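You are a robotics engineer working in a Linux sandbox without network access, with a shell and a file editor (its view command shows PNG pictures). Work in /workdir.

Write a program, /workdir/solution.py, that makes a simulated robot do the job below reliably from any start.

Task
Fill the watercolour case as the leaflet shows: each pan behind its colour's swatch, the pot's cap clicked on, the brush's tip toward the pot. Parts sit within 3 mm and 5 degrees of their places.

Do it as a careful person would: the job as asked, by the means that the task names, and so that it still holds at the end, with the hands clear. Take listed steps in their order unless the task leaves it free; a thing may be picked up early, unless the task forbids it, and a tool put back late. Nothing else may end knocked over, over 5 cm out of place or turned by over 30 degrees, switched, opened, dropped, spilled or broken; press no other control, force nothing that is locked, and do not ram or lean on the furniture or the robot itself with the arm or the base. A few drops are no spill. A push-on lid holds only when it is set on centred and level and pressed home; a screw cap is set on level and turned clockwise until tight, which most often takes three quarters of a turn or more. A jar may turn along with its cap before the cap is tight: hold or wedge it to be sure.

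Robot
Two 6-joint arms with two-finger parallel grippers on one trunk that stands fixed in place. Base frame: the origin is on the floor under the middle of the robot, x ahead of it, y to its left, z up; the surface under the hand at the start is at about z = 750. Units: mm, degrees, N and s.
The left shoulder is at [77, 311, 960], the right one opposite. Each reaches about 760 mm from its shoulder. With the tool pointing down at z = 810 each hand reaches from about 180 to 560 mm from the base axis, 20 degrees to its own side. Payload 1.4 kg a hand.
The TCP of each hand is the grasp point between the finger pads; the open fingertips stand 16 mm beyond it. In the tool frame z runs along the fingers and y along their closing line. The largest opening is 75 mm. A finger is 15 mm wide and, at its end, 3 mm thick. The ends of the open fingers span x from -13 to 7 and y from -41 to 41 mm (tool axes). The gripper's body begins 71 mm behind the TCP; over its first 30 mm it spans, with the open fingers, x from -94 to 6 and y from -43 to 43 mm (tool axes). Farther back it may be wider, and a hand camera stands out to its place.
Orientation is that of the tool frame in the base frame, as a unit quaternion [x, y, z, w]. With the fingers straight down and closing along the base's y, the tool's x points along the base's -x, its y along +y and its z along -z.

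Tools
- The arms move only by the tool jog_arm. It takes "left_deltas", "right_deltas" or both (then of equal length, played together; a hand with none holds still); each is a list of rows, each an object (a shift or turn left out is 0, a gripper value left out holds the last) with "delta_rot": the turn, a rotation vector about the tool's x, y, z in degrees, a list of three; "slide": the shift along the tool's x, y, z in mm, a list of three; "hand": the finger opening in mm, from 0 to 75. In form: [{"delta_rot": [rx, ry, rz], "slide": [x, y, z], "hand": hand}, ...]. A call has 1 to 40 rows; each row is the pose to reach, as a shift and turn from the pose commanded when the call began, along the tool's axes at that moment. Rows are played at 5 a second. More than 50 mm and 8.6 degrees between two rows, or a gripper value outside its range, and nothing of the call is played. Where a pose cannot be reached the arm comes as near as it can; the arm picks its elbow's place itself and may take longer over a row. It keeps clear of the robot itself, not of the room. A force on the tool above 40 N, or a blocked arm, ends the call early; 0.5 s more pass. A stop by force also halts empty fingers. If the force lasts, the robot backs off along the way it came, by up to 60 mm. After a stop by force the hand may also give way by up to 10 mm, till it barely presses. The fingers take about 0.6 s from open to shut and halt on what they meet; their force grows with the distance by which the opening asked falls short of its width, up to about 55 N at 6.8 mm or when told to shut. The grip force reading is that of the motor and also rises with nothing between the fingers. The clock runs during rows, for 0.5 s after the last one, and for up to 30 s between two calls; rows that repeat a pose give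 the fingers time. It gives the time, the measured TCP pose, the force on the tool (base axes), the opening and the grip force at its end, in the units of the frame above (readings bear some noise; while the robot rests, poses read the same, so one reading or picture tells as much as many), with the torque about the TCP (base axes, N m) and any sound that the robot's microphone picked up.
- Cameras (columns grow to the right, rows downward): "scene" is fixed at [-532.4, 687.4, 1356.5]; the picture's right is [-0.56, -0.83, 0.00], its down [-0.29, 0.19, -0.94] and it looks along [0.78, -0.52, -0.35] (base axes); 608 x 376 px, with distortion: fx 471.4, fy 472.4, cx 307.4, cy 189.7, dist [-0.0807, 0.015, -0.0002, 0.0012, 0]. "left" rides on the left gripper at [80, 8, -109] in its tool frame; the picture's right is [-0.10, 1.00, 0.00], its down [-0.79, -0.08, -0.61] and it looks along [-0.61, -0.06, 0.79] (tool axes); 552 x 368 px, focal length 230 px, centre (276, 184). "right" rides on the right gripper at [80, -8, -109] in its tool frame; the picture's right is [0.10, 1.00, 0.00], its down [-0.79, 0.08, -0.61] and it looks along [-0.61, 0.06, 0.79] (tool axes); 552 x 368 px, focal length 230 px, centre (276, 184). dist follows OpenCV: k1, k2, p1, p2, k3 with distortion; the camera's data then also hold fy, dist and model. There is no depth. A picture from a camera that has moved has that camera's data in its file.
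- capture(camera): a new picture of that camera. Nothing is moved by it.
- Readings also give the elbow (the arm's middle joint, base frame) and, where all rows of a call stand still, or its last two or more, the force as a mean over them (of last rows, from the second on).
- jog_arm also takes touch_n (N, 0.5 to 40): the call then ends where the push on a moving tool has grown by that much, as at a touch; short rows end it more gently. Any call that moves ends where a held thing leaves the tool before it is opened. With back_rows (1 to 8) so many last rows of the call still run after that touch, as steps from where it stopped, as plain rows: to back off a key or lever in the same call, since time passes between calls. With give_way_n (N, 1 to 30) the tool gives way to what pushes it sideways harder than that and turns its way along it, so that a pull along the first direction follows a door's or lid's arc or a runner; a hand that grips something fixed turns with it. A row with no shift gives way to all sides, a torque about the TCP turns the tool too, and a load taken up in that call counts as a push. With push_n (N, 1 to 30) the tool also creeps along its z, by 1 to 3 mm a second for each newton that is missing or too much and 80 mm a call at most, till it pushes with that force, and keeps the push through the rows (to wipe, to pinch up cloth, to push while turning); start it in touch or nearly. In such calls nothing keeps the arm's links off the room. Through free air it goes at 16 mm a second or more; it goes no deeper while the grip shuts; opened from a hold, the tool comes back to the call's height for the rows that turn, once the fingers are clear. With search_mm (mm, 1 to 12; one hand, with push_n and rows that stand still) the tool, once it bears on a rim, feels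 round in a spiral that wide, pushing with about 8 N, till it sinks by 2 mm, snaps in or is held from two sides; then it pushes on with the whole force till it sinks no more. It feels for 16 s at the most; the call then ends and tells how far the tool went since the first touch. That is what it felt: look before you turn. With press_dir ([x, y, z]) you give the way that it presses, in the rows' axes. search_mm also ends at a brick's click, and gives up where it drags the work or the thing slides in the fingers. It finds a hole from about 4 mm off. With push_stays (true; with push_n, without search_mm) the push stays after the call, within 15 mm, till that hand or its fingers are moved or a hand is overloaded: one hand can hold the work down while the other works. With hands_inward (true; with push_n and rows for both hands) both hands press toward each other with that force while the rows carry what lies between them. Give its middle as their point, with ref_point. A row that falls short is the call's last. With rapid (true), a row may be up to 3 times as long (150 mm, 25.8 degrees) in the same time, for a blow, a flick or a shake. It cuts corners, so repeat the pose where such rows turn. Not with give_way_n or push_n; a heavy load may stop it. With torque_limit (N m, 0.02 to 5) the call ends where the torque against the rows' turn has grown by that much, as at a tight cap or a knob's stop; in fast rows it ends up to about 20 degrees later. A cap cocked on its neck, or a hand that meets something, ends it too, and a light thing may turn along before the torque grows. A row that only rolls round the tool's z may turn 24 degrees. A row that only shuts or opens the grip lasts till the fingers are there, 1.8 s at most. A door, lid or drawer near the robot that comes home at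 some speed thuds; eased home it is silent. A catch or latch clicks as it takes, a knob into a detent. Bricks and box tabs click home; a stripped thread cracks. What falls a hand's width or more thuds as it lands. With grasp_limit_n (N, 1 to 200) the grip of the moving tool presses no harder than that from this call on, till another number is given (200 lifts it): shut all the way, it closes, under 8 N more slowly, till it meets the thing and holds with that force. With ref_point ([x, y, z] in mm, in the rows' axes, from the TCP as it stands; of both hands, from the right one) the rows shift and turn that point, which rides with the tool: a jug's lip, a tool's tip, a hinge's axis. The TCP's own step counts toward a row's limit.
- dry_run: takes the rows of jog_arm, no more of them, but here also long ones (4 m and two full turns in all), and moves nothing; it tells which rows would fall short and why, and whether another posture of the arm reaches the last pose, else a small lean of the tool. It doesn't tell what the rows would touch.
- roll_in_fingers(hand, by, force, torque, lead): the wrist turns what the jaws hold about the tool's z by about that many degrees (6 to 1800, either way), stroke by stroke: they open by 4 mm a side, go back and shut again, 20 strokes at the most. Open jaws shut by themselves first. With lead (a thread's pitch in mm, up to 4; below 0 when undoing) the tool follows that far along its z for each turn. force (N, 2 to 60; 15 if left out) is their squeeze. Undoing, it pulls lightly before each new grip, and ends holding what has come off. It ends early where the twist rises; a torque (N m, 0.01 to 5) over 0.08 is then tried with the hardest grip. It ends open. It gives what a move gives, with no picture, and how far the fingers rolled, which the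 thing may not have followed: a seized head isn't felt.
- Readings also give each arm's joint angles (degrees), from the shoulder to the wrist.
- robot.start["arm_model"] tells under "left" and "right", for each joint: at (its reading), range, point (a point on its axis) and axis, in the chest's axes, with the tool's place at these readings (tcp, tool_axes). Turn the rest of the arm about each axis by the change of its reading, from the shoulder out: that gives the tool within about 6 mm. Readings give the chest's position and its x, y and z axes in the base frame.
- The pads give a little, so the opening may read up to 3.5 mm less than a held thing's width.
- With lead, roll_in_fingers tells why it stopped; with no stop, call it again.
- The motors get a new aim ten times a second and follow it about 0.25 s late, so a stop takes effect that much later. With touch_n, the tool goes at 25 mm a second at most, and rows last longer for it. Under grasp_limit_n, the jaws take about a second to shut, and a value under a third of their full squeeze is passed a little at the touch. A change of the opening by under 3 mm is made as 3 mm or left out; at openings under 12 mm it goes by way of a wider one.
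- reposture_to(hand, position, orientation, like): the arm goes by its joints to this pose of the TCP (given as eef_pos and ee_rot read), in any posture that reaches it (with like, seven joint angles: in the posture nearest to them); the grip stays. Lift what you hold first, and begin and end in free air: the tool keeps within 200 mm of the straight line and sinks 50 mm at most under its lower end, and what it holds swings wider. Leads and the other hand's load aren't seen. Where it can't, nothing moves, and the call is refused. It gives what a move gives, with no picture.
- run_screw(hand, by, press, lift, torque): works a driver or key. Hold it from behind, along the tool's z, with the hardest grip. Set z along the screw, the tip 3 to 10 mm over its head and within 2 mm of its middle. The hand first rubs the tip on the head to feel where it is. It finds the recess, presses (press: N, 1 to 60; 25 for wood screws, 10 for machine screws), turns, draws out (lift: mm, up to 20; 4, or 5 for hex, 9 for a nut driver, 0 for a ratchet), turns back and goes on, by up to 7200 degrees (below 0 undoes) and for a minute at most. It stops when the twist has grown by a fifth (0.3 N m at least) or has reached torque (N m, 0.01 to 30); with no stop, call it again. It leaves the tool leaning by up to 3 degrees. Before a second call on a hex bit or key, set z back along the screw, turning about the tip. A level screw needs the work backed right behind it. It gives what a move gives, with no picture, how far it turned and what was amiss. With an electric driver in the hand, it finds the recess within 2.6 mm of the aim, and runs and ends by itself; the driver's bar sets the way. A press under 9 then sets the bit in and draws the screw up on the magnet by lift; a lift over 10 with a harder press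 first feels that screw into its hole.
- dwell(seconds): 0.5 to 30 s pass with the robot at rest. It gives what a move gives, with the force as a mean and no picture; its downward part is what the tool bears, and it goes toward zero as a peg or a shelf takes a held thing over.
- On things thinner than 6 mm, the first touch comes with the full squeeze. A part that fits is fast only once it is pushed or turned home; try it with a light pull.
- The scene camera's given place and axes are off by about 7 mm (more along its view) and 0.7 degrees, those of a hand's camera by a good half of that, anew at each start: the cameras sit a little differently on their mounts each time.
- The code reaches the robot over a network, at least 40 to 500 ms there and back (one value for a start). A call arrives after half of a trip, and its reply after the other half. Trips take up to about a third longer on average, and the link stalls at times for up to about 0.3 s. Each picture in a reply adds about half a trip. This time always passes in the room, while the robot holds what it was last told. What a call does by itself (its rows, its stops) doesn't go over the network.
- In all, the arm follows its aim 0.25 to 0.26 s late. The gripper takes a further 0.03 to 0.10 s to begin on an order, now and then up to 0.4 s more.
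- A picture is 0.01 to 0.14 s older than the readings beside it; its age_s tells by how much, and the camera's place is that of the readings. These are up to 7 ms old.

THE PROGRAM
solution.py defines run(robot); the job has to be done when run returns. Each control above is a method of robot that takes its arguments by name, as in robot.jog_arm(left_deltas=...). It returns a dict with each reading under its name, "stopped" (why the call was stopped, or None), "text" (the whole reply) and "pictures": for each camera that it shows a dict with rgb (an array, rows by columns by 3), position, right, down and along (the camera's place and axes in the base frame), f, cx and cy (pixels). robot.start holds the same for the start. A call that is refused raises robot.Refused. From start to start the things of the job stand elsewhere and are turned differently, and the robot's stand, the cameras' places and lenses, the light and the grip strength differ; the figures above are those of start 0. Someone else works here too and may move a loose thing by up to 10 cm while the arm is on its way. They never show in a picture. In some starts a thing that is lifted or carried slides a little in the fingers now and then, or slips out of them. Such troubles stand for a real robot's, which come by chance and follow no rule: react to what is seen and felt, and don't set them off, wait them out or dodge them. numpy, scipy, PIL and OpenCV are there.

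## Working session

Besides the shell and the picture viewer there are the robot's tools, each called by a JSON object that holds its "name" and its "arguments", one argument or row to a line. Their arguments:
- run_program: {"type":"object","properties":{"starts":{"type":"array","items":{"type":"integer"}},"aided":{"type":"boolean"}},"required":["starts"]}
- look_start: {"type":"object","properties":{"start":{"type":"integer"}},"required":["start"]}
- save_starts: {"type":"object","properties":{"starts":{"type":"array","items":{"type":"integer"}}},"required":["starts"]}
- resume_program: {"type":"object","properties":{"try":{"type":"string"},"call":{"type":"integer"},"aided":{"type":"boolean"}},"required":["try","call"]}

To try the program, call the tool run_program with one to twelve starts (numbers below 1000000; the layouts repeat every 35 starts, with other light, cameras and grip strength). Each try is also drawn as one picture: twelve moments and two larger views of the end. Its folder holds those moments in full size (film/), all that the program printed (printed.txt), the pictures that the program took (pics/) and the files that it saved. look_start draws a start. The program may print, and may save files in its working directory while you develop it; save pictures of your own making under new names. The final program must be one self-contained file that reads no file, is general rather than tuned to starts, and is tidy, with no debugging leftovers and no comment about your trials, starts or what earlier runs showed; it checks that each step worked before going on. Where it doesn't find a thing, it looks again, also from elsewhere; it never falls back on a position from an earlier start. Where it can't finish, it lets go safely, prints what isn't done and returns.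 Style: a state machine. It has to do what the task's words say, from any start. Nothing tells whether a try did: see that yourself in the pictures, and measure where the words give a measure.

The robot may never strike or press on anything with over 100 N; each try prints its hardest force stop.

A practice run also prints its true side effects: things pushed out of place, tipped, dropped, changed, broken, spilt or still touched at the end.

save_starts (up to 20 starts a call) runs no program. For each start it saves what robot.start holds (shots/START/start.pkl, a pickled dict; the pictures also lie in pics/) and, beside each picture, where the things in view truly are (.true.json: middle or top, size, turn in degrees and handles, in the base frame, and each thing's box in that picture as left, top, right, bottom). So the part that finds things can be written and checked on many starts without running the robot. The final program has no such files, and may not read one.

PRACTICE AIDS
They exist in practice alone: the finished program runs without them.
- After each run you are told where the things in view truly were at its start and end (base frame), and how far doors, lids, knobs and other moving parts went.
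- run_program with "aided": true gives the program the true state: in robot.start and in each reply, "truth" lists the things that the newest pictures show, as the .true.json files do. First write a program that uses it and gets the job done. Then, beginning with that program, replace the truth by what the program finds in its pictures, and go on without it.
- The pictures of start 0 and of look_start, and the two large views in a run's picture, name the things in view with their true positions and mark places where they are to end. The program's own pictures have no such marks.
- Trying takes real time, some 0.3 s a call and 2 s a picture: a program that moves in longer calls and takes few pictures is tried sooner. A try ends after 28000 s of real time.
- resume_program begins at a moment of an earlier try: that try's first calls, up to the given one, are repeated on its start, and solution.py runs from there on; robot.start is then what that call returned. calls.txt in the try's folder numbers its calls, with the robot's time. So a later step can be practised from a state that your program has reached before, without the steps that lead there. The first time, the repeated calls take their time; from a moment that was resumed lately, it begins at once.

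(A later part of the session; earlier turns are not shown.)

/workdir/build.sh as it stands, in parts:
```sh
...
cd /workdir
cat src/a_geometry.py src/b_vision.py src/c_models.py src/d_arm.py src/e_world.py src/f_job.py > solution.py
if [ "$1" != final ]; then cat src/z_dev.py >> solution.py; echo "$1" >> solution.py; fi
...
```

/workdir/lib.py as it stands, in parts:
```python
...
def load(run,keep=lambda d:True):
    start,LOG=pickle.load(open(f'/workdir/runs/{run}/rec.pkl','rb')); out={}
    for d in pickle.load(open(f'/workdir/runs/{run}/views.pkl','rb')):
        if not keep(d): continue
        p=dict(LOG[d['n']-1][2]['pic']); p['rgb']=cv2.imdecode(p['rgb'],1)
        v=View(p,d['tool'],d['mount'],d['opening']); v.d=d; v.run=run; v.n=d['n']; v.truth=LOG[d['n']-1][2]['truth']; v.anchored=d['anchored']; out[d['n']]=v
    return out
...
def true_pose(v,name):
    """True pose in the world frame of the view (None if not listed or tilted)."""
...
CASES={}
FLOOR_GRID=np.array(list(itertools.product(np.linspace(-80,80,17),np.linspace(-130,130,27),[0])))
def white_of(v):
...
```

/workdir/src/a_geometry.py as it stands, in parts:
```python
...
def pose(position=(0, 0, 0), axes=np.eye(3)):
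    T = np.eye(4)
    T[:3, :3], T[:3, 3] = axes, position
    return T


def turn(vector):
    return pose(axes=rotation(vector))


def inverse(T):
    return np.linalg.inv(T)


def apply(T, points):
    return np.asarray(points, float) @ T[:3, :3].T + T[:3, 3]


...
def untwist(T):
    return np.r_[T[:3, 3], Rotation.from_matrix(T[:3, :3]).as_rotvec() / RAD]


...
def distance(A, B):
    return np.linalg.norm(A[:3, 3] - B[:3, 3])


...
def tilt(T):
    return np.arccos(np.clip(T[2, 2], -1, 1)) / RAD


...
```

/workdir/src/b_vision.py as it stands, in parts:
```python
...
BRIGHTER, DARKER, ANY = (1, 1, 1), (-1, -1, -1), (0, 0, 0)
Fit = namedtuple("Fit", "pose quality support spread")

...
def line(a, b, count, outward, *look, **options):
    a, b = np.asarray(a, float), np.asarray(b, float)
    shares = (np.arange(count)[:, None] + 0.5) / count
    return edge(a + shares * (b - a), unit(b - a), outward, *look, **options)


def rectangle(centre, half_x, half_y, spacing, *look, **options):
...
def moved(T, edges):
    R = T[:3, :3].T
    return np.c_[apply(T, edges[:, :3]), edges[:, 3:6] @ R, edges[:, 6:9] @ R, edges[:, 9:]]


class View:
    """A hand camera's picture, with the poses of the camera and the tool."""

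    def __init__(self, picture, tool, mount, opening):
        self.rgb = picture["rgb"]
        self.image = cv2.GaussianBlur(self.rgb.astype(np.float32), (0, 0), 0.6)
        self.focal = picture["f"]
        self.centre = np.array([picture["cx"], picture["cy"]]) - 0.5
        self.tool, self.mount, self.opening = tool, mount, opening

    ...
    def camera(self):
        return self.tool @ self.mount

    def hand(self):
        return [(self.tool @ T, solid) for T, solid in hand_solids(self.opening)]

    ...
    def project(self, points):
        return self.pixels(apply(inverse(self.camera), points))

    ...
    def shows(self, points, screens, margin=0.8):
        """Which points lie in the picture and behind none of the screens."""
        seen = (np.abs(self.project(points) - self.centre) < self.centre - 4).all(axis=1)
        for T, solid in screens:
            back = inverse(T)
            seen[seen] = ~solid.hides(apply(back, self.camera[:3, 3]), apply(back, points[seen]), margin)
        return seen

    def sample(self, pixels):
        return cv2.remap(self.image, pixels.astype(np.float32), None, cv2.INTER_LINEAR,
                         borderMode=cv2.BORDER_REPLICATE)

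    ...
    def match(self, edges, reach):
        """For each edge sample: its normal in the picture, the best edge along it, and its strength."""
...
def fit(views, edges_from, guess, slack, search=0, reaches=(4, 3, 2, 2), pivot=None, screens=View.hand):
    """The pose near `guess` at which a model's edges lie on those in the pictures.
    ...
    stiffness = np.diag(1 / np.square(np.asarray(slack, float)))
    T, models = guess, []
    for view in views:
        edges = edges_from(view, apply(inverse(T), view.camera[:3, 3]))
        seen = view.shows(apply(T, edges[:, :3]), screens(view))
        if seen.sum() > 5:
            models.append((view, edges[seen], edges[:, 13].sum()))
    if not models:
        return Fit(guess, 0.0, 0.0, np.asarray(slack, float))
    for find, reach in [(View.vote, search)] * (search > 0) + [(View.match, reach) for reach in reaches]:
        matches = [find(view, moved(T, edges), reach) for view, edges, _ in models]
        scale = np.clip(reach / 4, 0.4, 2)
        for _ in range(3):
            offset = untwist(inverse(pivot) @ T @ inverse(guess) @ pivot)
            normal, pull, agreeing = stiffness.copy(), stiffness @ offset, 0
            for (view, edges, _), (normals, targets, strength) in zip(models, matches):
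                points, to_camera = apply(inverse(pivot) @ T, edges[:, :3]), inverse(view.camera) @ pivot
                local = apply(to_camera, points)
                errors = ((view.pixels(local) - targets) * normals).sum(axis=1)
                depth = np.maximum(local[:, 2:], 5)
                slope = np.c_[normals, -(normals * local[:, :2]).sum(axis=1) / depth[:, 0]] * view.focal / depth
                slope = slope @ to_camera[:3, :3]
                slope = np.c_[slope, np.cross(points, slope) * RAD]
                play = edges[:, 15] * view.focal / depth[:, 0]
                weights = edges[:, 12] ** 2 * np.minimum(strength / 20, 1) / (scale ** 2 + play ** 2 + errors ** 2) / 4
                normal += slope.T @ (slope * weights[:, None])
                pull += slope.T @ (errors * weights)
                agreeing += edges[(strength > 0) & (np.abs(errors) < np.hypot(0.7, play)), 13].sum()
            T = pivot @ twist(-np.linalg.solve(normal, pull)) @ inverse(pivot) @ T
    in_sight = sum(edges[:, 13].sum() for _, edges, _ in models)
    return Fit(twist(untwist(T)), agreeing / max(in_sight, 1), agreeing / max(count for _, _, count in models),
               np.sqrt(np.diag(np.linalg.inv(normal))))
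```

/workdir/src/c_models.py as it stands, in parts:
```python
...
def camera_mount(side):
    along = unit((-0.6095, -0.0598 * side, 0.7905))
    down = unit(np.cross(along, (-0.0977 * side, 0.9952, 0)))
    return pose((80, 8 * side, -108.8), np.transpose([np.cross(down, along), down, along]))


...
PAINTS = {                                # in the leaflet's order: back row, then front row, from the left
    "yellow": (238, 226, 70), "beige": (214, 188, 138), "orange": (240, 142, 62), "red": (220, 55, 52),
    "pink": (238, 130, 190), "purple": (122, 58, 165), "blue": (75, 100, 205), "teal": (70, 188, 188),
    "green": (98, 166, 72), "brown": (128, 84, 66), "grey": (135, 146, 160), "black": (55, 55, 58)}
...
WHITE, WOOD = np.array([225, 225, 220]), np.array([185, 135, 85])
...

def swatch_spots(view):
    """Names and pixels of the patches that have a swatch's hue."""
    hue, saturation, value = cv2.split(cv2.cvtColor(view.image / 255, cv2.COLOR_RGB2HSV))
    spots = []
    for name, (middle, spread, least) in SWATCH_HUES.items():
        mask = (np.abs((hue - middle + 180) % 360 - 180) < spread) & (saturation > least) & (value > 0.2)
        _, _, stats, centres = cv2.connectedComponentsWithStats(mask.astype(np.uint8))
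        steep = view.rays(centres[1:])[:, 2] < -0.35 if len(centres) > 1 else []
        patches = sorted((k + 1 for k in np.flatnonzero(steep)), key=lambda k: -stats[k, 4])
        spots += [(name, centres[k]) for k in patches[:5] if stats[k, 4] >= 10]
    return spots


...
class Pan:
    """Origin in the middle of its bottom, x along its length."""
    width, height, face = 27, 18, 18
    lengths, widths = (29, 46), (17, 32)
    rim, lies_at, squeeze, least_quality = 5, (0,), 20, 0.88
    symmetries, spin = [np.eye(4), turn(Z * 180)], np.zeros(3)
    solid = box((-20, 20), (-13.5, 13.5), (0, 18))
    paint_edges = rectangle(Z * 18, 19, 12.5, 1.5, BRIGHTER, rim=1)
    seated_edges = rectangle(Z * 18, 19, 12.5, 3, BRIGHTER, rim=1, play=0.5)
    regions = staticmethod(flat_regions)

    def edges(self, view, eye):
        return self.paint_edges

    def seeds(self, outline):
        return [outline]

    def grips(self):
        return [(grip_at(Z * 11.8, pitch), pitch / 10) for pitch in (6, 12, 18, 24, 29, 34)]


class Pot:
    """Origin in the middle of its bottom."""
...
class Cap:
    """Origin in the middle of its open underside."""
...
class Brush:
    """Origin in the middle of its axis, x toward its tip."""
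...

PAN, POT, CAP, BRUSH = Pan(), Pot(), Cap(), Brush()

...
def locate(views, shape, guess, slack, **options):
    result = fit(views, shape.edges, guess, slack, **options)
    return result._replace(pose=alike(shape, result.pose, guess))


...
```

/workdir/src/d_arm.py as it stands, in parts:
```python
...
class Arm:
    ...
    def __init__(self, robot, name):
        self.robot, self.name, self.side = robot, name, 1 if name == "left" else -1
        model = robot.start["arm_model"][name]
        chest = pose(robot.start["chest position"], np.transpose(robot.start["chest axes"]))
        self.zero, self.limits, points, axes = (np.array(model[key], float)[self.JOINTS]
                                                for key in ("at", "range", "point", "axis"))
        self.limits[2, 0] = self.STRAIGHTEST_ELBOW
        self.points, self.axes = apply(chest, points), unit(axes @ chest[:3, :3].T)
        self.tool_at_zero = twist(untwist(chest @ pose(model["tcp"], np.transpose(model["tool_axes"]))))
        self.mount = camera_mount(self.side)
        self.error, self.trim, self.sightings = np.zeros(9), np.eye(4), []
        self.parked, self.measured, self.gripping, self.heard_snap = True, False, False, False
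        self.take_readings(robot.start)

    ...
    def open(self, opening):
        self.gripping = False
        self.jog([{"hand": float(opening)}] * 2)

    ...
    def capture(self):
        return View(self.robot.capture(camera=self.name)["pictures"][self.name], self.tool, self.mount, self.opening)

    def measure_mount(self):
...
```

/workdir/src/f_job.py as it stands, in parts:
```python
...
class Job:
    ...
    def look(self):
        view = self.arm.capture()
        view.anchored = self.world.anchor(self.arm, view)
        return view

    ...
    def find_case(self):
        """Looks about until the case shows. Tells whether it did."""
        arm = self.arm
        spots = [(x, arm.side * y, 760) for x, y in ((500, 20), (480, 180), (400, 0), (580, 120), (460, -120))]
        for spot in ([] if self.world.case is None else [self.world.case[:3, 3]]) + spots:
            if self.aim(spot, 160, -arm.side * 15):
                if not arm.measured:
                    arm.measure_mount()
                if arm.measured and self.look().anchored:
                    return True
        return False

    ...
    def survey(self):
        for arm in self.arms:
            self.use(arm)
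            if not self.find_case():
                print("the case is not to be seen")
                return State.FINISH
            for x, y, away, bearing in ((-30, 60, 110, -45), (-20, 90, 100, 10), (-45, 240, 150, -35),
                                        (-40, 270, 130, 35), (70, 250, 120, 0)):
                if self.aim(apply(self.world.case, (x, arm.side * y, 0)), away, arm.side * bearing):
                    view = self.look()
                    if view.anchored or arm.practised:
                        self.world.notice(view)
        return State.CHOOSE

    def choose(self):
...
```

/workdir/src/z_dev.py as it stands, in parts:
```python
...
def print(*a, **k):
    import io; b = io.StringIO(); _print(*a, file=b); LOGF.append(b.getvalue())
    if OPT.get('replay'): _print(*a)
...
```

```bash
cd /workdir && python - <<'E'
def sub(f,a,b):
    s=open(f).read(); assert s.count(a)==1,(f,a,s.count(a)); open(f,'w').write(s.replace(a,b))
sub('src/b_vision.py','''    def __init__(self, picture, tool, mount, opening):
        self.rgb = picture["rgb"]
        self.image = cv2.GaussianBlur(self.rgb.astype(np.float32), (0, 0), 0.6)
''','''    def __init__(self, picture, cast, tool, mount, opening):
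        self.image = cv2.GaussianBlur((picture["rgb"] / cast).astype(np.float32), (0, 0), 0.6)
''')
sub('src/d_arm.py','''        return View(self.robot.capture(camera=self.name)["pictures"][self.name], self.tool, self.mount, self.opening)
''','''        picture = self.robot.capture(camera=self.name)["pictures"][self.name]
        return View(picture, self.cast, self.tool, self.mount, self.opening)
''')
sub('src/d_arm.py','''        self.mount = camera_mount(self.side)
''','''        self.mount, self.cast = camera_mount(self.side), np.ones(3)
''')
sub('src/c_models.py','''def swatch_spots(view):''','''def colour_cast(view, case):
    """The tint that the case's white floor has in a picture."""
    grid = apply(case, list(itertools.product(np.linspace(-80, 80, 17), np.linspace(-130, 130, 27), [0])))
    colours = view.sample(view.project(grid[view.shows(grid, view.hand())])[None])[0] + 1
    return np.median(colours / colours.mean(axis=1, keepdims=True), axis=0)


def swatch_spots(view):''')
sub('src/f_job.py','''                if arm.measured and self.look().anchored:
                    return True
''','''                view = self.look()
                if arm.measured and view.anchored:
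                    arm.cast = arm.cast * colour_cast(view, self.world.case)
                    return True
''')
sub('lib.py','''    for d in pickle.load(open(f'/workdir/runs/{run}/views.pkl','rb')):
        if not keep(d): continue
        p=dict(LOG[d['n']-1][2]['pic']); p['rgb']=cv2.imdecode(p['rgb'],1)
        v=View(p,d['tool'],d['mount'],d['opening']); v.d=d;''','''    casts={}
    for d in pickle.load(open(f'/workdir/runs/{run}/views.pkl','rb')):
        cam=LOG[d['n']-1][1]['camera']; first=d['anchored'] and cam not in casts
        if not keep(d) and not first: continue
        p=dict(LOG[d['n']-1][2]['pic']); p['rgb']=cv2.imdecode(p['rgb'],1)
        if first:
            v=View(p,np.ones(3),d['tool'],d['mount'],d['opening']); casts[cam]=colour_cast(v,d['case']); v.run=run; v.d=d; v.truth=LOG[d['n']-1][2]['truth']; true_pose(v,'brush')
        if not keep(d): continue
        v=View(p,casts.get(cam,np.ones(3)),d['tool'],d['mount'],d['opening']); v.rgb=p['rgb']; v.cam=cam; v.d=d;''')
s=open('lib.py').read(); open('lib.py','w').write(s.split('FLOOR_GRID=')[0])
E
cat > tmp/w4.py <<'E'
exec(open('/workdir/lib.py').read())
rows=[]
for run in ('011_start0','011_start27'):
    for n,v in load(run,lambda d:d['anchored'] and d['n']<660 and d['state'] in('pick','put') and 'pan' in d['place']).items():
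        name=v.d['place']; T=true_pose(v,name)
        if T is None: continue
        P=np.array(PAINTS[name[:-4]]); ch=WHITE-P
        eye=apply(inverse(T),v.camera[:3,3])
        if eye[0]>0: T=T@turn(Z*180); eye=apply(inverse(T),v.camera[:3,3])
        parts=dict(near=line((-19,-11,18),(-19,11,18),15,-X,ch),far=line((19,-11,18),(19,11,18),15,X,ch),l=line((-17,12.5,18),(17,12.5,18),20,Y,ch),r=line((-17,-12.5,18),(17,-12.5,18),20,-Y,ch),
            bot=line((-20,-11,0),(-20,11,0),15,-Z,ANY),vl=line((-20,13.5,2),(-20,13.5,16),10,Y,ANY),vr=line((-20,-13.5,2),(-20,-13.5,16),10,-Y,ANY))
        T=fit([v],lambda v,e:np.vstack([parts[k] for k in('near','l','r')]),T,(.4,.4,.4,.2,.2,.7),search=4).pose
        o={}
        for k,E in parts.items():
            E=moved(T,E); E=E[v.shows(E[:,:3],v.hand(),0)]
            if len(E)<4: o[k]=np.nan; continue
            nn,t,s=v.match(E,2); r=((t-v.project(E[:,:3]))*nn).sum(1)[s>8]; o[k]=np.median(r) if len(r)>3 else np.nan
        g=np.degrees(np.arctan2(eye[2]-18,-eye[0]))
        rows.append((run[9:]+v.cam[0],name[:-4],v.d['hold'] is not None,g,np.linalg.norm(eye),o['l']+o['r'],o['vl']+o['vr'],o['near']+o['far'],o['bot']-o['near']))
import collections
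G=collections.defaultdict(list)
for r in rows: G[r[:3]].append(r[3:])
print('cam colour held n | graze dist | paint width, body width, length, height residual px')
import warnings; warnings.simplefilter('ignore')
for k,a in sorted(G.items()): print('%4s %7s %d %2d'%(*k,len(a)),np.nanmedian(a,0),np.nanstd(a,0)[2:])
E
OMP_NUM_THREADS=1 timeout 500 python tmp/w4.py
```

```text
cam colour held n | graze dist | paint width, body width, length, height residual px
  0l   beige 1  4 [ 32.17 158.59  -0.93   0.39  -0.8   -2.16] [0.07 0.11 0.54 0.89]
  0l   black 1  3 [ 26.98 162.39  -1.13   0.39   0.02  -1.89] [0.15 0.25 0.37 0.6 ]
  0l    blue 1  5 [ 49.46 161.53  -1.39   0.87  -0.56  -1.6 ] [0.11 0.76 0.22 1.08]
  0l   brown 0  2 [ 43.18 190.64  -1.11   0.22  -0.48  -1.82] [0.07 0.11 0.08 0.13]
  0l   brown 1  4 [ 37.32 161.41  -0.82   0.82  -0.26  -1.85] [0.1  0.14 0.22 0.58]
  0l    pink 1  1 [ 21.44 158.93  -1.11   0.17   0.29  -0.8 ] [0. 0. 0. 0.]
  0l     red 1  3 [ 26.61 160.37  -1.36   0.56  -0.03  -2.08] [0.13 0.13 0.31 1.42]
  0r   green 1  7 [ 45.57 162.79  -0.66   0.42  -0.4   -1.62] [0.07 0.42 0.28 0.75]
  0r    grey 0  3 [ 54.56 176.42  -0.52   0.32  -0.05  -1.32] [0.14 0.17 0.28 0.18]
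  0r    grey 1  8 [ 51.4  159.5   -0.44   0.52  -0.37  -1.36] [0.13 0.22 0.24 0.96]
  0r  orange 0  3 [ 30.42 172.2   -0.66  -0.57  -0.67   0.34] [0.27 0.63 0.17 0.36]
  0r  orange 1  3 [ 27.49 158.36  -0.64   0.03   1.51   0.14] [0.08 1.15 0.62 1.34]
  0r    pink 1  7 [ 38.93 160.14  -0.43   0.44  -0.79  -2.1 ] [0.07 0.22 0.25 1.6 ]
  0r  purple 0  3 [ 41.97 175.45  -0.72  -0.03  -0.09  -0.23] [0.01 0.13 0.15 0.22]
  0r  purple 1  6 [ 39.26 161.6   -0.56   0.48  -0.29  -1.15] [0.28 0.59 0.2  1.55]
  0r    teal 1  5 [ 38.57 162.91  -0.8    0.23   0.17  -1.87] [0.11 0.08 0.73 0.84]
  0r  yellow 0  5 [ 22.84 160.39  -0.24   0.39  -0.45  -0.45] [0.66 0.   0.48 0.94]
  0r  yellow 1  4 [ 22.7  158.46  -1.3    0.1   -1.31  -1.42] [0.07 0.13 1.07 0.66]
 27l   beige 0  5 [ 50.12 165.63  -0.54   0.43   0.31  -1.74] [0.35 0.33 0.47 0.27]
 27l   beige 1  2 [ 49.19 159.34  -0.83  -0.29  -0.28  -1.34] [0.11 0.04 0.01 0.6 ]
 27l   brown 0  1 [ 37.99 207.15  -1.11   0.3   -0.1    0.75] [0. 0. 0. 0.]
 27l   brown 1  1 [ 32.29 158.42  -0.96  -0.28  -0.59    nan] [ 0.  0.  0. nan]
 27l     red 1  1 [ 44.05 159.46  -1.29    nan  -0.39    nan] [ 0. nan  0. nan]
 27r   black 0 11 [ 52.75 434.85    nan    nan    nan    nan] [nan nan nan nan]
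 27r   brown 0  9 [ 33.39 348.53  -0.53   0.13  -0.25  -0.41] [0.29 0.2  0.17 1.09]
 27r   brown 1  4 [ 44.76 159.11  -1.19   0.8   -0.49  -1.24] [0.23 0.62 0.33 1.33]
 27r   green 0  1 [ 46.25 203.19  -1.18   0.82  -0.63  -1.66] [0. 0. 0. 0.]
 27r   green 1  6 [ 38.69 156.82  -0.96   0.73  -0.24  -1.83] [0.12 0.35 0.08 1.47]
 27r    grey 0  3 [ 48.03 173.94  -1.02   0.42  -0.23  -1.65] [0.44 0.17 0.38 1.2 ]
 27r    grey 1  9 [ 45.2  158.55  -0.91   0.58  -0.32  -1.64] [0.09 0.25 0.44 0.71]
 27r  orange 1  3 [ 29.27 157.74  -1.15   0.06   0.37  -1.58] [0.14 0.39 0.92 0.11]
 27r    pink 0 15 [ 20.4  269.5     nan   0.63    nan   1.03] [ nan 0.84  nan 0.33]
 27r    pink 1  8 [ 24.46 161.95  -1.05   0.52   0.84  -1.13] [0.3  0.4  1.49 0.8 ]
 27r  purple 0 10 [ 30.69 298.12  -0.53   0.12   0.01  -0.29] [0.5  0.49 0.38 0.89]
 27r  purple 1  5 [ 31.91 154.94  -1.04   0.57   0.6   -2.12] [0.06 0.48 0.97 1.11]
 27r    teal 1  8 [ 38.13 156.81  -1.06   0.43  -0.47  -0.87] [0.19 0.45 0.21 1.6 ]
 27r  yellow 0  3 [ 47.61 175.27  -1.48   0.15  -0.93  -1.93] [0.34 0.15 0.46 0.25]
 27r  yellow 1  2 [ 44.65 157.82  -1.4   -0.2   -0.33  -0.36] [0.13 0.   0.01 1.66]
```

```bash
cd /workdir && sed -e 's/ch=WHITE-P/ch=P.mean()-P if name[:-4] not in ("grey","black") else BRIGHTER/' -e 's/\[s>8\]/[s>6]/' -e "s/,Y,ch)/,Y,ch,rim=float(ch is BRIGHTER))/; s/,-Y,ch)/,-Y,ch,rim=float(ch is BRIGHTER))/" tmp/w4.py > tmp/w5.py && OMP_NUM_THREADS=1 timeout 500 python tmp/w5.py | cut -c1-100
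```

```text
cam colour held n | graze dist | paint width, body width, length, height residual px
  0l   beige 1  4 [ 32.17 158.59  -0.97   0.37  -1.12  -2.05] [0.11 0.08 0.19 0.88]
  0l   black 1  3 [ 26.98 162.39  -0.36   0.33   0.01  -1.92] [0.17 0.23 0.35 0.6 ]
  0l    blue 1  5 [ 49.46 161.53  -1.85   0.94  -0.97  -1.17] [0.09 0.69 0.19 0.95]
  0l   brown 0  2 [ 43.18 190.64  -1.26   0.16  -0.83  -1.21] [0.   0.03 0.04 0.2 ]
  0l   brown 1  4 [ 37.32 161.41  -1.3    0.98  -0.75  -1.63] [0.1  0.07 0.39 0.58]
  0l    pink 1  1 [ 21.44 158.93  -0.77   0.24   0.97  -0.83] [0. 0. 0. 0.]
  0l     red 1  3 [ 26.61 160.37  -1.18   0.6   -0.1   -1.02] [0.06 0.19 0.26 1.15]
  0r   green 1  7 [ 45.57 162.79  -0.86   0.51  -0.73  -1.44] [0.1  0.4  0.23 0.16]
  0r    grey 0  3 [ 54.56 176.42   0.05   0.4   -0.07  -1.38] [0.02 0.11 0.28 0.15]
  0r    grey 1  8 [ 51.4  159.5   -0.13   0.5   -0.4   -1.35] [0.1  0.23 0.24 0.95]
  0r  orange 0  3 [ 30.42 172.2   -0.58   0.04   0.25   0.24] [0.49 0.58 0.12 0.24]
  0r  orange 1  3 [ 27.49 158.36  -1.11  -0.22  -0.25   0.13] [0.01 1.24 0.21 0.56]
  0r    pink 1  7 [ 38.93 160.14  -1.04   0.49  -0.87  -2.  ] [0.08 0.26 0.29 1.6 ]
  0r  purple 0  3 [ 41.97 175.45  -1.06   0.07  -0.42  -0.05] [0.03 0.2  0.07 0.31]
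  0r  purple 1  6 [ 39.26 161.6   -1.17   0.57  -0.57  -0.81] [0.31 0.46 0.19 1.52]
  0r    teal 1  5 [ 38.57 162.91  -1.08   0.41  -0.24  -2.08] [0.09 0.32 0.3  0.69]
  0r  yellow 0  5 [ 22.84 160.39  -0.53   0.24   0.78   1.  ] [0.21 0.15 0.29 0.7 ]
  0r  yellow 1  4 [ 22.7  158.46  -1.41   0.05   0.8    0.32] [0.1  0.21 0.28 0.7 ]
 27l   beige 0  5 [ 50.12 165.63  -0.55   0.29  -0.33  -1.34] [0.16 0.25 0.26 0.73]
 27l   beige 1  2 [ 49.19 159.34  -1.25  -0.03    nan  -1.8 ] [0.   0.05  nan 0.2 ]
 27l   brown 0  1 [ 37.99 207.15  -1.21   0.38  -0.46   0.58] [0. 0. 0. 0.]
 27l   brown 1  1 [ 32.29 158.42    nan  -0.3     nan    nan] [nan  0. nan nan]
 27l     red 1  1 [ 44.05 159.46  -1.67  -0.25  -0.39  -2.07] [0. 0. 0. 0.]
 27r   black 0 11 [ 52.75 434.85    nan    nan    nan    nan] [nan nan nan nan]
 27r   brown 0  9 [ 33.39 348.53  -0.68   0.32  -0.32  -0.38] [0.55 0.23 0.15 1.2 ]
 27r   brown 1  4 [ 44.76 159.11  -1.47   0.86  -0.67  -0.99] [0.21 0.69 0.36 1.35]
 27r   green 0  1 [ 46.25 203.19  -1.41   0.9   -0.72  -1.44] [0. 0. 0. 0.]
 27r   green 1  6 [ 38.69 156.82  -1.57   0.74  -0.75  -1.75] [0.1  0.42 0.12 1.02]
 27r    grey 0  3 [ 48.03 173.94  -0.     0.34  -0.24  -1.66] [0.13 0.14 0.33 1.2 ]
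 27r    grey 1  9 [ 45.2  158.55  -0.04   0.6   -0.24  -1.68] [0.11 0.27 0.43 0.71]
 27r  orange 1  3 [ 29.27 157.74  -1.37   0.02   0.22  -1.46] [0.1  0.47 0.42 0.05]
 27r    pink 0 15 [ 20.4  269.5     nan   0.19    nan   0.8 ] [ nan 0.44  nan 0.59]
 27r    pink 1  8 [ 24.46 161.95  -1.19   0.46   0.86  -1.62] [0.15 0.33 0.88 1.36]
 27r  purple 0 10 [ 30.69 298.12  -0.4    0.19  -0.11  -0.35] [0.79 0.54 0.31 0.6 ]
 27r  purple 1  5 [ 31.91 154.94    nan   0.67  -0.03  -1.87] [ nan 0.57 0.54 1.23]
 27r    teal 1  8 [ 38.13 156.81  -2.72   0.51  -1.88  -1.48] [0.03 0.44 0.37 0.82]
 27r  yellow 0  3 [ 47.61 175.27  -1.3    0.15  -0.64  -1.53] [0.06 0.14 0.16 0.24]
 27r  yellow 1  2 [ 44.65 157.82  -1.74  -0.13  -0.72  -1.77] [0.14 0.   0.03 0.15]
```

```bash
cd /workdir && cat > tmp/w6.py <<'E'
exec(open('/workdir/lib.py').read())
import collections,warnings; warnings.simplefilter('ignore')
VS=[]
for run in ('011_start0','011_start27'):
    for n,v in load(run,lambda d:d['anchored'] and d['n']<660 and d['state'] in('pick','put') and 'pan' in d['place']).items():
        T=true_pose(v,v.d['place'])
        if T is None or distance(T,v.camera)>215: continue
        if apply(inverse(T),v.camera[:3,3])[0]>0: T=T@turn(Z*180)
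        v.T=T; v.cast=np.median(v.rgb.reshape(-1,3)[::50].astype(float)/(v.image.reshape(-1,3)[::50]+1e-3),axis=0); VS.append(v)
for gamma in (1,1.6,2.2):
  for mode in ('chroma','chroma_m','rim'):
    G=collections.defaultdict(list)
    for v in VS:
        name=v.d['place'][:-4]
        if name in('grey','black') and mode!='rim': continue
        lin=lambda a:150*(a/150)**gamma
        v.image=cv2.GaussianBlur(lin(v.rgb/v.cast).astype(np.float32),(0,0),.6)
        P=lin(np.array(PAINTS[name],float)); 
        if mode=='chroma_m': P=np.median(v.sample(v.project(apply(v.T,list(itertools.product(np.linspace(-12,12,9),(-5,0,5),[18]))))[None])[0],axis=0)
        ch=P.mean()-P if mode!='rim' else WHITE-np.array(PAINTS[name]); k=dict(rim=float(mode=='rim'))
        parts=dict(l=line((-17,12.5,18),(17,12.5,18),20,Y,ch,**k),r=line((-17,-12.5,18),(17,-12.5,18),20,-Y,ch,**k),vl=line((-20,13.5,2),(-20,13.5,16),10,Y,ANY),vr=line((-20,-13.5,2),(-20,-13.5,16),10,-Y,ANY))
        o={}
        for k,E in parts.items():
            E=moved(v.T,E); E=E[v.shows(E[:,:3],v.hand(),0)]
            if len(E)<4: o[k]=np.nan; continue
            nn,t,s=v.match(E,3); r=((t-v.project(E[:,:3]))*nn).sum(1)[s>6]; o[k]=np.median(r) if len(r)>3 else np.nan
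        G[v.run[9:]+v.cam[0],name].append((o['l']+o['r'],o['vl']+o['vr']))
    M=np.array([np.nanmedian(a,0) for k,a in sorted(G.items())])
    print(gamma,mode,np.nanmean(M,0),np.nanstd(M,0),' '.join('%.1f'%a for a in M[:,0]))
print([k for k in sorted(G)])
E
OMP_NUM_THREADS=1 timeout 500 python tmp/w6.py
```

```text
1 chroma [-1.43  0.46] [0.45 0.37] -1.2 -1.9 -1.3 -1.2 -1.7 -0.9 -1.2 -1.0 -1.2 -1.2 -1.0 -0.6 -1.3 -1.7 -1.7 -1.6 -1.7 -1.4 -2.0 -2.7 -1.4
1 chroma_m [-1.39  0.46] [0.43 0.37] -1.2 -1.9 -1.3 -1.2 -1.7 -0.9 -1.2 -1.0 -1.2 -1.2 -1.0 -0.6 -1.3 -1.7 -1.7 -1.5 -1.7 -1.4 -1.2 -2.7 -1.4
1 rim [-0.45  0.46] [0.33 0.35] -0.4 -0.4 -0.9 -0.4 -1.0 -1.3 -0.2 -0.1 -0.6 -0.2 -0.3 -0.4 -0.6 0.1 -0.4 -0.7 -0.5 -0.0 -0.1 -0.8 -0.2 -0.6 -0.1 -0.6
1.6 chroma [-0.53  0.35] [0.65 0.35] -0.8 0.6 -0.4 -0.7 -0.6 -1.1 -0.8 -1.0 -0.9 0.6 -0.7 -0.5 -0.7 -1.2 -0.8 -0.8 -0.6 -1.0 1.6 -0.6 -0.9
1.6 chroma_m [-0.51  0.35] [0.66 0.35] -0.7 0.6 -0.5 -0.7 -0.6 -1.1 -0.8 -1.0 -0.6 0.6 -0.7 -0.5 -0.7 -1.2 -0.8 -0.7 -0.6 -1.0 1.7 -0.6 -0.9
1.6 rim [-0.34  0.35] [0.27 0.33] -0.4 -0.3 -0.7 -0.3 -0.6 -1.2 -0.1 -0.2 -0.5 -0.1 -0.2 -0.2 -0.4 0.1 -0.3 -0.7 -0.3 0.1 -0.1 -0.6 -0.2 -0.5 -0.1 -0.4
2.2 chroma [0.14 0.3 ] [1.05 0.34] nan 1.3 -0.3 -0.3 0.8 -0.8 -0.5 -0.9 1.7 1.7 -0.4 0.1 -0.4 -2.1 -0.5 0.3 -0.0 -0.1 1.9 1.8 -0.6
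2.2 chroma_m [0.23 0.3 ] [1.13 0.34] nan 1.3 -0.3 1.9 0.8 -0.9 -0.5 -0.9 1.7 1.7 -0.4 0.1 -0.4 -2.1 -0.5 0.3 0.0 -0.4 2.0 1.8 -0.6
2.2 rim [-0.31  0.31] [0.25 0.32] -0.5 -0.3 -0.7 -0.2 -0.4 -1.0 -0.0 -0.1 -0.4 -0.1 -0.2 -0.2 -0.3 0.1 -0.3 -0.6 -0.2 0.1 -0.2 -0.6 -0.4 -0.5 -0.2 -0.2
[('0l', 'beige'), ('0l', 'black'), ('0l', 'blue'), ('0l', 'brown'), ('0l', 'pink'), ('0l', 'red'), ('0r', 'green'), ('0r', 'grey'), ('0r', 'orange'), ('0r', 'pink'), ('0r', 'purple'), ('0r', 'teal'), ('0r', 'yellow'), ('27l', 'beige'), ('27l', 'brown'), ('27l', 'red'), ('27r', 'brown'), ('27r', 'green'), ('27r', 'grey'), ('27r', 'orange'), ('27r', 'pink'), ('27r', 'purple'), ('27r', 'teal'), ('27r', 'yellow')]
```

```bash
cd /workdir && python - <<'E'
def sub(f,a,b):
    s=open(f).read(); assert s.count(a)==1,(f,a,s.count(a)); open(f,'w').write(s.replace(a,b))
sub('src/c_models.py','''    paint_edges = rectangle(Z * 18, 19, 12.5, 1.5, BRIGHTER, rim=1)
    seated_edges = rectangle(Z * 18, 19, 12.5, 3, BRIGHTER, rim=1, play=0.5)
    regions = staticmethod(flat_regions)

    def edges(self, view, eye):
        return self.paint_edges
''','''    paint, body, rim_level = np.array([18.85, 12.35, 0]), np.array([20.1, 13.6, 0]), 17.3
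    regions = staticmethod(flat_regions)

    def __init__(self, colour):
        self.off_paint = WHITE - colour

    def top_edges(self, eye, spacing=1.5, play=0.15):
        """The paint stands a little proud of the white rim, and hides its far side from a low eye."""
        edges = []
        for out in (X, Y, -X, -Y):
            depth, along = self.paint @ abs(out), np.cross(Z, out) * (self.paint - 1.5)
            behind = (depth - eye @ out) / max(eye[2] - self.face, 1)
            rim = 1.15 - max(behind, 0) * (self.face - self.rim_level)
            middle = depth * out + Z * (self.face if behind > 0 else self.rim_level)
            edges.append(line(middle - along, middle + along, round(2 * np.linalg.norm(along) / spacing), out,
                              self.off_paint if rim > 0.6 else ANY, rim=max(rim, 0), play=play))
        return np.vstack(edges)

    def edges(self, view, eye):
        edges, facing = [self.top_edges(eye)], lambda out: eye @ out > self.body @ abs(out)
        for out in filter(facing, (X, Y, -X, -Y)):
            middle, across = self.body * out, np.cross(Z, out)
            along = across * (self.body - 2)
            edges.append(line(middle - along, middle + along, 12, -Z, ANY, 0.7, sure=False))
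            for side in (across, -across):
                if not facing(side):
                    corner = middle + self.body * side
                    edges.append(line(corner + 2 * Z, corner + 16 * Z, 12, side, ANY, sure=False))
        return np.vstack(edges)
''')
sub('src/c_models.py','PAN, POT, CAP, BRUSH = Pan(), Pot(), Cap(), Brush()','''PANS = {name: Pan(colour) for name, colour in PAINTS.items()}
PAN, POT, CAP, BRUSH = Pan(np.zeros(3)), Pot(), Cap(), Brush()''')
sub('src/b_vision.py','Fit = namedtuple("Fit", "pose quality support spread")','Fit = namedtuple("Fit", "pose quality support score")')
sub('src/b_vision.py','return Fit(guess, 0.0, 0.0, np.asarray(slack, float))','return Fit(guess, 0.0, 0.0, 0.0)')
sub('src/b_vision.py','normal, pull, agreeing = stiffness.copy(), stiffness @ offset, 0','normal, pull, agreeing, score = stiffness.copy(), stiffness @ offset, 0, 0')
sub('src/b_vision.py','''                agreeing += edges[(strength > 0) & (np.abs(errors) < np.hypot(0.7, play)), 13].sum()
''','''                agreeing += edges[(strength > 0) & (np.abs(errors) < np.hypot(0.7, play)), 13].sum()
                score += edges[:, 12] @ (np.minimum(strength / 20, 1) / (1 + errors ** 2 / (0.5 + play ** 2)))
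''')
sub('src/b_vision.py','''               np.sqrt(np.diag(np.linalg.inv(normal))))''','''               score / sum(edges[:, 12].sum() for _, edges, _ in models))''')
E
cat > tmp/w7.py <<'E'
exec(open('/workdir/lib.py').read())
import collections,warnings; warnings.simplefilter('ignore')
def panviews(runs,maxn=10**9):
    VS=[]
    for run in runs:
        for n,v in load(run,lambda d:d['n']<maxn and d['state'] in('pick','put') and 'pan' in d['place']).items():
            T=true_pose(v,v.d['place'])
            if T is None or distance(T,v.camera)>215: continue
            if apply(inverse(T),v.camera[:3,3])[0]>0: T=T@turn(Z*180)
            v.T=T; v.shape=PANS[v.d['place'][:-4]]; v.held=v.d['hold'] is not None; VS.append(v)
    return VS
if __name__=='__main__':
  VS=[v for v in panviews(('011_start0','011_start27'),660) if v.anchored]
  for rl,px,bx in ((17.3,18.85,20.1),(17.3,19,20),(17,18.85,20),(17.6,18.85,20),(17.3,18.7,20),(17.3,18.85,19.5)):
    Pan.rim_level=rl; Pan.paint[0]=px; Pan.body[0]=bx; R=[]
    for v in VS:
        f=locate([v],v.shape,v.T,(8,.7,8,1.5,10,1.5),search=4,pivot=v.tool,screens=lambda v:[] if v.held else v.hand())
        e=untwist(inverse(v.T)@f.pose); eye=apply(inverse(v.T),v.camera[:3,3])
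        R.append((v.held,np.degrees(np.arctan2(eye[2]-18,-eye[0])),e[0],e[2],e[4],f.quality,f.score))
    R=np.array(R); print(rl,px,bx)
    for h in (0,1):
        for lo,hi in((0,33),(33,90)):
            m=(R[:,0]==h)&(R[:,1]>lo)&(R[:,1]<=hi); print('  ',h,lo,m.sum(),'x z swing q score',np.median(R[m,2:],0),'sd',R[m,2:5].std(0),'min q',np.percentile(R[m,5],(0,10)))
E
OMP_NUM_THREADS=1 timeout 500 python tmp/w7.py
```

```text
17.3 18.85 20.1
   0 0 8 x z swing q score [ 0.7  -0.24 -0.42  0.98  0.82] sd [1.37 0.54 0.19] min q [0.74 0.77]
   0 33 28 x z swing q score [-0.19  0.15  0.1   1.    0.83] sd [0.78 0.76 0.91] min q [0.86 0.91]
   1 0 35 x z swing q score [ 0.36 -0.23 -0.03  0.97  0.79] sd [1.21 0.63 1.13] min q [0.85 0.91]
   1 33 74 x z swing q score [-0.66  0.04  0.79  0.93  0.81] sd [1.   0.77 1.02] min q [0.82 0.86]
17.3 19 20
   0 0 8 x z swing q score [ 0.65 -0.26 -0.18  0.98  0.82] sd [1.21 0.48 0.19] min q [0.74 0.76]
   0 33 28 x z swing q score [-0.32  0.17  0.58  1.    0.84] sd [0.79 0.76 0.87] min q [0.86 0.91]
   1 0 35 x z swing q score [ 0.28 -0.26  0.25  0.97  0.79] sd [1.21 0.63 1.11] min q [0.85 0.91]
   1 33 74 x z swing q score [-0.77  0.03  1.24  0.93  0.82] sd [1.   0.77 1.  ] min q [0.82 0.85]
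17 18.85 20
   0 0 8 x z swing q score [ 0.68 -0.19  0.02  0.99  0.82] sd [1.16 0.45 0.17] min q [0.77 0.78]
   0 33 28 x z swing q score [-0.18  0.26  0.51  1.    0.84] sd [0.81 0.78 1.12] min q [0.88 0.91]
   1 0 35 x z swing q score [ 0.33 -0.15  0.47  0.97  0.8 ] sd [1.23 0.64 1.12] min q [0.86 0.92]
   1 33 74 x z swing q score [-0.74  0.2   1.18  0.93  0.82] sd [0.99 0.76 1.08] min q [0.84 0.86]
17.6 18.85 20
   0 0 8 x z swing q score [ 0.54 -0.3  -0.73  0.98  0.81] sd [1.67 0.7  0.55] min q [0.76 0.83]
   0 33 28 x z swing q score [-0.19  0.08 -0.23  1.    0.83] sd [0.6  0.77 0.42] min q [0.88 0.91]
   1 0 35 x z swing q score [ 0.19 -0.33 -0.27  0.97  0.8 ] sd [1.25 0.64 1.07] min q [0.85 0.91]
   1 33 74 x z swing q score [-0.62  0.09  0.24  0.93  0.82] sd [1.05 0.84 1.28] min q [0.82 0.86]
17.3 18.7 20
   0 0 8 x z swing q score [ 0.68 -0.22 -0.63  0.98  0.82] sd [1.28 0.5  0.18] min q [0.73 0.74]
   0 33 28 x z swing q score [-0.12  0.22 -0.34  1.    0.84] sd [0.81 0.77 0.97] min q [0.88 0.91]
   1 0 35 x z swing q score [ 0.37 -0.21 -0.24  0.97  0.79] sd [1.21 0.62 1.2 ] min q [0.86 0.91]
   1 33 74 x z swing q score [-0.66  0.12  0.41  0.94  0.82] sd [0.98 0.75 0.88] min q [0.84 0.86]
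17.3 18.85 19.5
   0 0 8 x z swing q score [ 0.53 -0.21 -0.35  0.98  0.82] sd [1.14 0.45 0.17] min q [0.74 0.74]
   0 33 28 x z swing q score [-0.33  0.3   0.19  1.    0.84] sd [0.77 0.77 0.87] min q [0.89 0.92]
   1 0 35 x z swing q score [ 0.06 -0.13  0.09  0.97  0.8 ] sd [1.24 0.67 1.1 ] min q [0.86 0.91]
   1 33 74 x z swing q score [-0.94  0.25  0.93  0.94  0.83] sd [0.92 0.72 0.85] min q [0.84 0.88]
```

```bash
cd /workdir && sed -n '46,56p;85,95p;188,226p' runs/011_start27/log.txt | cut -c1-175; cat > tmp/w8.py <<'E'
exec(open('/workdir/lib.py').read())
start,LOG=pickle.load(open('/workdir/runs/011_start0/rec.pkl','rb'))
for n,s in ((195,'left'),(504,'right'),(506,'right')):
    o=LOG[n-1][2]; T=pose(o[s+'_eef_pos'],Rotation.from_quat(o[s+'_ee_rot']).as_matrix())
    print(n,T[:3,3],'lean',180-tilt(T),'cam',apply(T,(80,0,-109)),'wrist',apply(T,(-44,0,-180)),apply(T,(-44,0,-260)),o[s+'_joint angles'],o[s+'_elbow'])
E
python tmp/w8.py
```

```text
== PLAN yellow pan left cost 5.8 pitch 34 [-7.59  0.   25.38] open 41 spare False [0. 0. 0.] [0. 0. 0.] cpu 0.2
== PICK yellow pan #58 t 98.1
   #63 case none q0.60 s0.32 reloc False [-192.9   92.7  -18.9    1.8] tilt 2 q0.57 freez -33.6 miss [ 0.   1.3 48.4 -0.4 -0.1 -0.2]
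== SEARCH yellow pan #63 t 112.0
   #65 case [ 1.3  1.  -0.1  0.2 -0.1 -0. ] q0.85 s0.68
   #67 case none q0.57 s0.28
== PLAN yellow pan left cost 5.6 pitch 34 [-7.59  0.   25.38] open 41 spare False [  0.   0. 180.] [0. 0. 0.] cpu 0.3
== PICK yellow pan #67 t 120.8
   #69 case none q0.48 s0.31 reloc True [-184.3   91.2  -18.1 -178.3] tilt 0 q0.92 freez -16.6 miss [ 3.4 -2.7 53.2 -2.5 -3.3  0.5]
   #71 case none q0.55 s0.23 reloc False [-184.3   91.2  -18.1 -178.3] tilt 0 q0.59 freez -17.4 miss [-1.9  0.3 15.9  0.1 -0.1  0.1]
pick: the part has gone
== PICK beige pan #116 t 220.3
   #120 case none q0.47 s0.25 reloc True [-184.9  164.   -18.4    3. ] tilt 0 q0.80 freez -17.9 miss [-2.  -1.5 50.7  0.5 -0.3  0.7]
   #122 case none q0.37 s0.17 reloc True [-183.7  164.4  -18.4    2.8] tilt 0 q0.87 freez -18.2 miss [ 0.1  1.3 16.5  0.1  0.1 -0.5]
   #124 case none q0.35 s0.13 reloc True [-184.5  164.5  -17.9    1.6] tilt 0 q0.74 freez -17.0 miss [ 0.4 -0.9 -1.6  0.9  0.2  0.9]
   #126 case none q0.29 s0.12 reloc True [-190.   165.2  -17.     4.1] tilt 3 q0.70 freez -16.9 miss [ 3.2 -0.4 -3.5 -2.5  2.7 -0.5]
   #128 case none q0.22 s0.08 reloc True [-192.4  164.6  -16.3    3.1] tilt 7 q0.93 freez -16.3 miss [-0.3  0.6 -3.2 -0.5  4.6  0.5]
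   #130 case none q0.27 s0.09 hold [-13.1  -0.1   2.1  -0.6  13.8   0.9] q0.75 w 26.2 at [-194.4   94.5  -16.6    1.7  -12.2    2.4]
== PUT beige pan #131 t 248.3
put: out of reach
== RECOVER beige pan #131 t 248.3
   #134 case [ 1.1 -0.9  0.2 -0.2 -0.2 -0.2] q0.99 s0.76
== PICK pink pan #279 t 485.9
   #281 case none q0.31 s0.19 reloc True [-77.3 195.5  -7.9 169.9] tilt 0 q0.80 freez -6.0 miss [-0.6  0.1 47.3  0.5  0.1  0.3]
   #283 case none q0.40 s0.18 reloc True [-77.2 195.3  -7.7 169.9] tilt 0 q0.79 freez -6.6 miss [-0.6  2.5 16.4 -0.3  0.1 -0.7]
   #285 case none q0.39 s0.15 reloc True [-81.3 196.1  -4.  168.1] tilt 0 q0.78 freez -3.9 miss [ 2.6 -1.2 -5.3  0.6 -0.5  1.8]
   #287 case none q0.51 s0.18 reloc True [-89.3 199.4  -3.6 168.7] tilt 4 q0.86 freez -3.9 miss [ 2.8  2.5 -7.6  0.2  4.1  0.5]
   #289 case none q0.43 s0.18 reloc True [-88.3 198.9  -5.4 169.1] tilt 8 q0.74 freez -5.6 miss [ 1.6 -1.4  1.2 -0.4  5.3 -0.7]
   #291 case none q0.42 s0.18 hold [-7.9  0.1  0.1 -0.1  3.2 -0.6] q0.55 w 26.2 at [-92.5 216.8  -4.7  -0.   -0.4 -10.6]
== PUT pink pan #292 t 503.4
   #294 case [-0.5 -0.4 -0.3 -0.   0.  -0. ] q0.93 s0.50 hold [-8.1  0.1 -0.1 -0.2  3.  -0.8] q0.87 w 26.2 at [-1.6 -3.4 25.  -0.2  0.7 -0.2]
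   #296 case [ 0.5 -0.9  0.6  0.1  0.   0.1] q0.93 s0.47 hold [-7.8  0.1 -0.  -0.2  2.5 -0.9] q0.91 w 26.2 at [ 1.3  1.  10.6  0.1  0.4  0.1]
   #298 case [-0.2  0.1 -0.4 -0.1 -0.1  0. ] q0.94 s0.47 hold [-8.   0.1  0.1 -0.2  2.5 -0.6] q0.89 w 26.2 at [-0.6  0.3  6.3  0.1  0.5 -0.2]
   #300 case [-0.   0.3  0.   0.  -0.1  0.1] q0.89 s0.46 hold [-11.3   0.1   1.1  -0.2   9.9  -0.9] q0.80 w 26.2 at [ 3.1 -0.3  0.5 -0.3 -7.7  0.4]
   #302 case [-0.2  0.8  0.5 -0.1  0.  -0. ] q0.94 s0.48 hold [-11.8   0.1   0.8  -0.3  11.2  -1.1] q0.86 w 26.2 at [ 2.8  0.2  4.7 -0.5 -4.2  0.6]
   #304 case [-0.2  1.   0.2  0.   0.1  0.1] q0.95 s0.49 hold [-14.9   0.2   0.9  -0.2  13.4  -1.1] q0.80 w 26.2 at [ 3.4  1.4  8.2 -0.1 -2.   0.3]
   #306 case [-0.2  0.  -0.2  0.   0.  -0. ] q0.97 s0.50 hold [-15.6   0.2   0.8  -0.3  15.5  -1.1] q0.80 w 26.2 at [ 1.8  1.   9.3 -0.1 -2.9  0.3]
   #308 case [ 0.   0.2  0.1 -0.1 -0.1 -0. ] q0.97 s0.51 hold [-7.   0.1 -0.2 -0.4  2.4 -1.3] q0.91 w 26.2 at [-8.   0.9  7.6  0.9 12.4  0.5]
   #310 case [ 0.3 -1.2 -0.1  0.3  0.1 -0.1] q0.95 s0.49 hold [-7.3  0.1 -0.2 -0.5  2.4 -1.2] q0.80 w 26.2 at [-2.9  0.2  6.4  1.6  4.3  0.1]
   #312 case [ 0.3 -1.2 -0.7 -0.1  0.  -0.1] q0.95 s0.48 hold [-8.1  0.1 -0.3 -0.5  3.6 -1. ] q0.99 w 26.2 at [-0.7 -2.2  5.6  0.1  0.2 -0.1]
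   #314 case [ 0.2 -0.2  0.8  0.1 -0.   0.1] q0.92 s0.46 hold [-8.3  0.1 -0.3 -0.5  3.9 -1. ] q0.95 w 26.2 at [ 1.3 -0.3  4.2 -0.1 -0.6 -0. ]
   #316 case [ 0.1  0.1 -0.2 -0.  -0.1 -0. ] q0.93 s0.48 hold [-11.2  -0.1   0.8  -0.9  10.5  -1.3] q0.80 w 26.2 at [ 3.2 -0.   1.4 -0.1 -7.2  0.3]
   #318 case [-0.8  2.5  0.1 -0.1  0.1  0.2] q0.95 s0.49 hold [-11.7  -0.    0.6  -0.9  11.4  -1.5] q0.82 w 26.2 at [ 0.9  2.4  9.  -0.3 -1.2  0.4]
   #320 case [ 0.1  0.  -0.1 -0.   0.1 -0.1] q0.96 s0.49 hold [-11.9   0.    0.4  -0.9  12.3  -1.3] q0.83 w 26.2 at [ 0.4  0.6  9.6 -0.1 -1.4  0.1]
   #322 case [ 0.1  0.1  0.7 -0.1 -0.1  0. ] q0.96 s0.50 hold [-6.9 -0.  -0.4 -0.9  2.5 -1.5] q0.83 w 26.2 at [-3.6  0.6  3.1  0.7  9.5  0.1]
   #324 case [ 0.  -1.2 -0.2  0.2 -0.  -0.1] q0.95 s0.47 hold [-6.1  0.  -0.4 -0.9  5.1 -1.8] q0.80 w 26.2 at [-1.8  0.2  1.2  0.7  0.4  0.5]
== CHECK pink pan #327 t 538.5
   #328 case [ 0.6 -1.4 -0.7 -0.1  0.2 -0.2] q0.95 s0.53 sits pink pan False [-2.7  6.6  1.4  0.6 -0.8  2. ] q0.62 1
   #330 case [-1.2  0.8  0.2 -0.1 -0.2 -0.1] q0.85 s0.58 sits pink pan False [-2.7  6.6  1.4  0.6 -0.8  2. ] q0.59 2
   #332 case [-0.4 -0.9  0.   0.1  0.  -0.1] q0.95 s0.56 sits pink pan False [-2.7  6.6  1.4  0.6 -0.8  2. ] q0.54 3
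no way to take the pink pan
== SEARCH pink pan #332 t 546.2
   #334 case [ 0.1 -0.3 -0.6 -0.1  0.1 -0. ] q0.94 s0.65
== PLAN pink pan right cost 5.1 pitch 24 [-5.12  0.   26.49] open 41 spare False [  0.   0. 180.] [0. 0. 0.] cpu 0.4
== PICK pink pan #334 t 550.4
   #336 case [ 0.1 -0.7 -0.6 -0.1 -0.  -0. ] q0.80 s0.59 reloc True [-74.3  48.8   9.4 178.9] tilt 6 q0.91 freez 9.3 miss [16.3  2.3 34.7 -0.9 -3.5  0.8]
   #338 case [ 1.  -1.  -0.2 -0.1 -0.1 -0.2] q0.77 s0.46 reloc True [ -82.7   48.7    7.4 -179. ] tilt 4 q0.89 freez 5.1 miss [ 7.8 -1.4 14.1 -2.5  2.1 -0.4]
   #340 case [-1.1  2.   0.7  0.  -0.1  0.3] q0.74 s0.41 reloc True [-78.4  48.3   2.9 179.2] tilt 5 q0.92 freez 3.3 miss [-0.5 -3.   7.5  1.7 -0.5  0.9]
   #342 case [-0.   0.2 -0.1 -0.   0.1  0. ] q0.73 s0.40 reloc True [-81.   48.1   3.2 179.5] tilt 4 q0.88 freez 3.0 miss [-0.5 -1.4  1.1  0.4  0.1  0.5]
pick: the fingers did not close on the part
== RECOVER pink pan #343 t 566.4
195 [324.6  30.6 813.5] lean 60.56462772335699 cam [190.3   34.34 798.28] wrist [191.06  54.14 939.79] [121.91  62.67 979.11] [60.0, 20.9, 0.0, 145.1, -32.8, 134.0, 42.3] [116.8, 201.0, 1207.0]
504 [323.4  26.4 778.9] lean 53.332241748615274 cam [188.47  34.88 780.17] wrist [205.15  21.99 921.49] [140.98  22.08 969.27] [64.1, 34.2, 0.0, 122.4, -6.8, 136.3, 57.1] [133.2, -148.0, 1178.0]
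506 [323.2  26.2 778. ] lean 53.02512901970755 cam [188.27  34.64 779.99] wrist [205.71  21.75 921.23] [141.8   21.81 969.34] [64.0, 34.2, 0.0, 122.5, -6.9, 135.9, 57.0] [134.0, -149.0, 1178.1]
```

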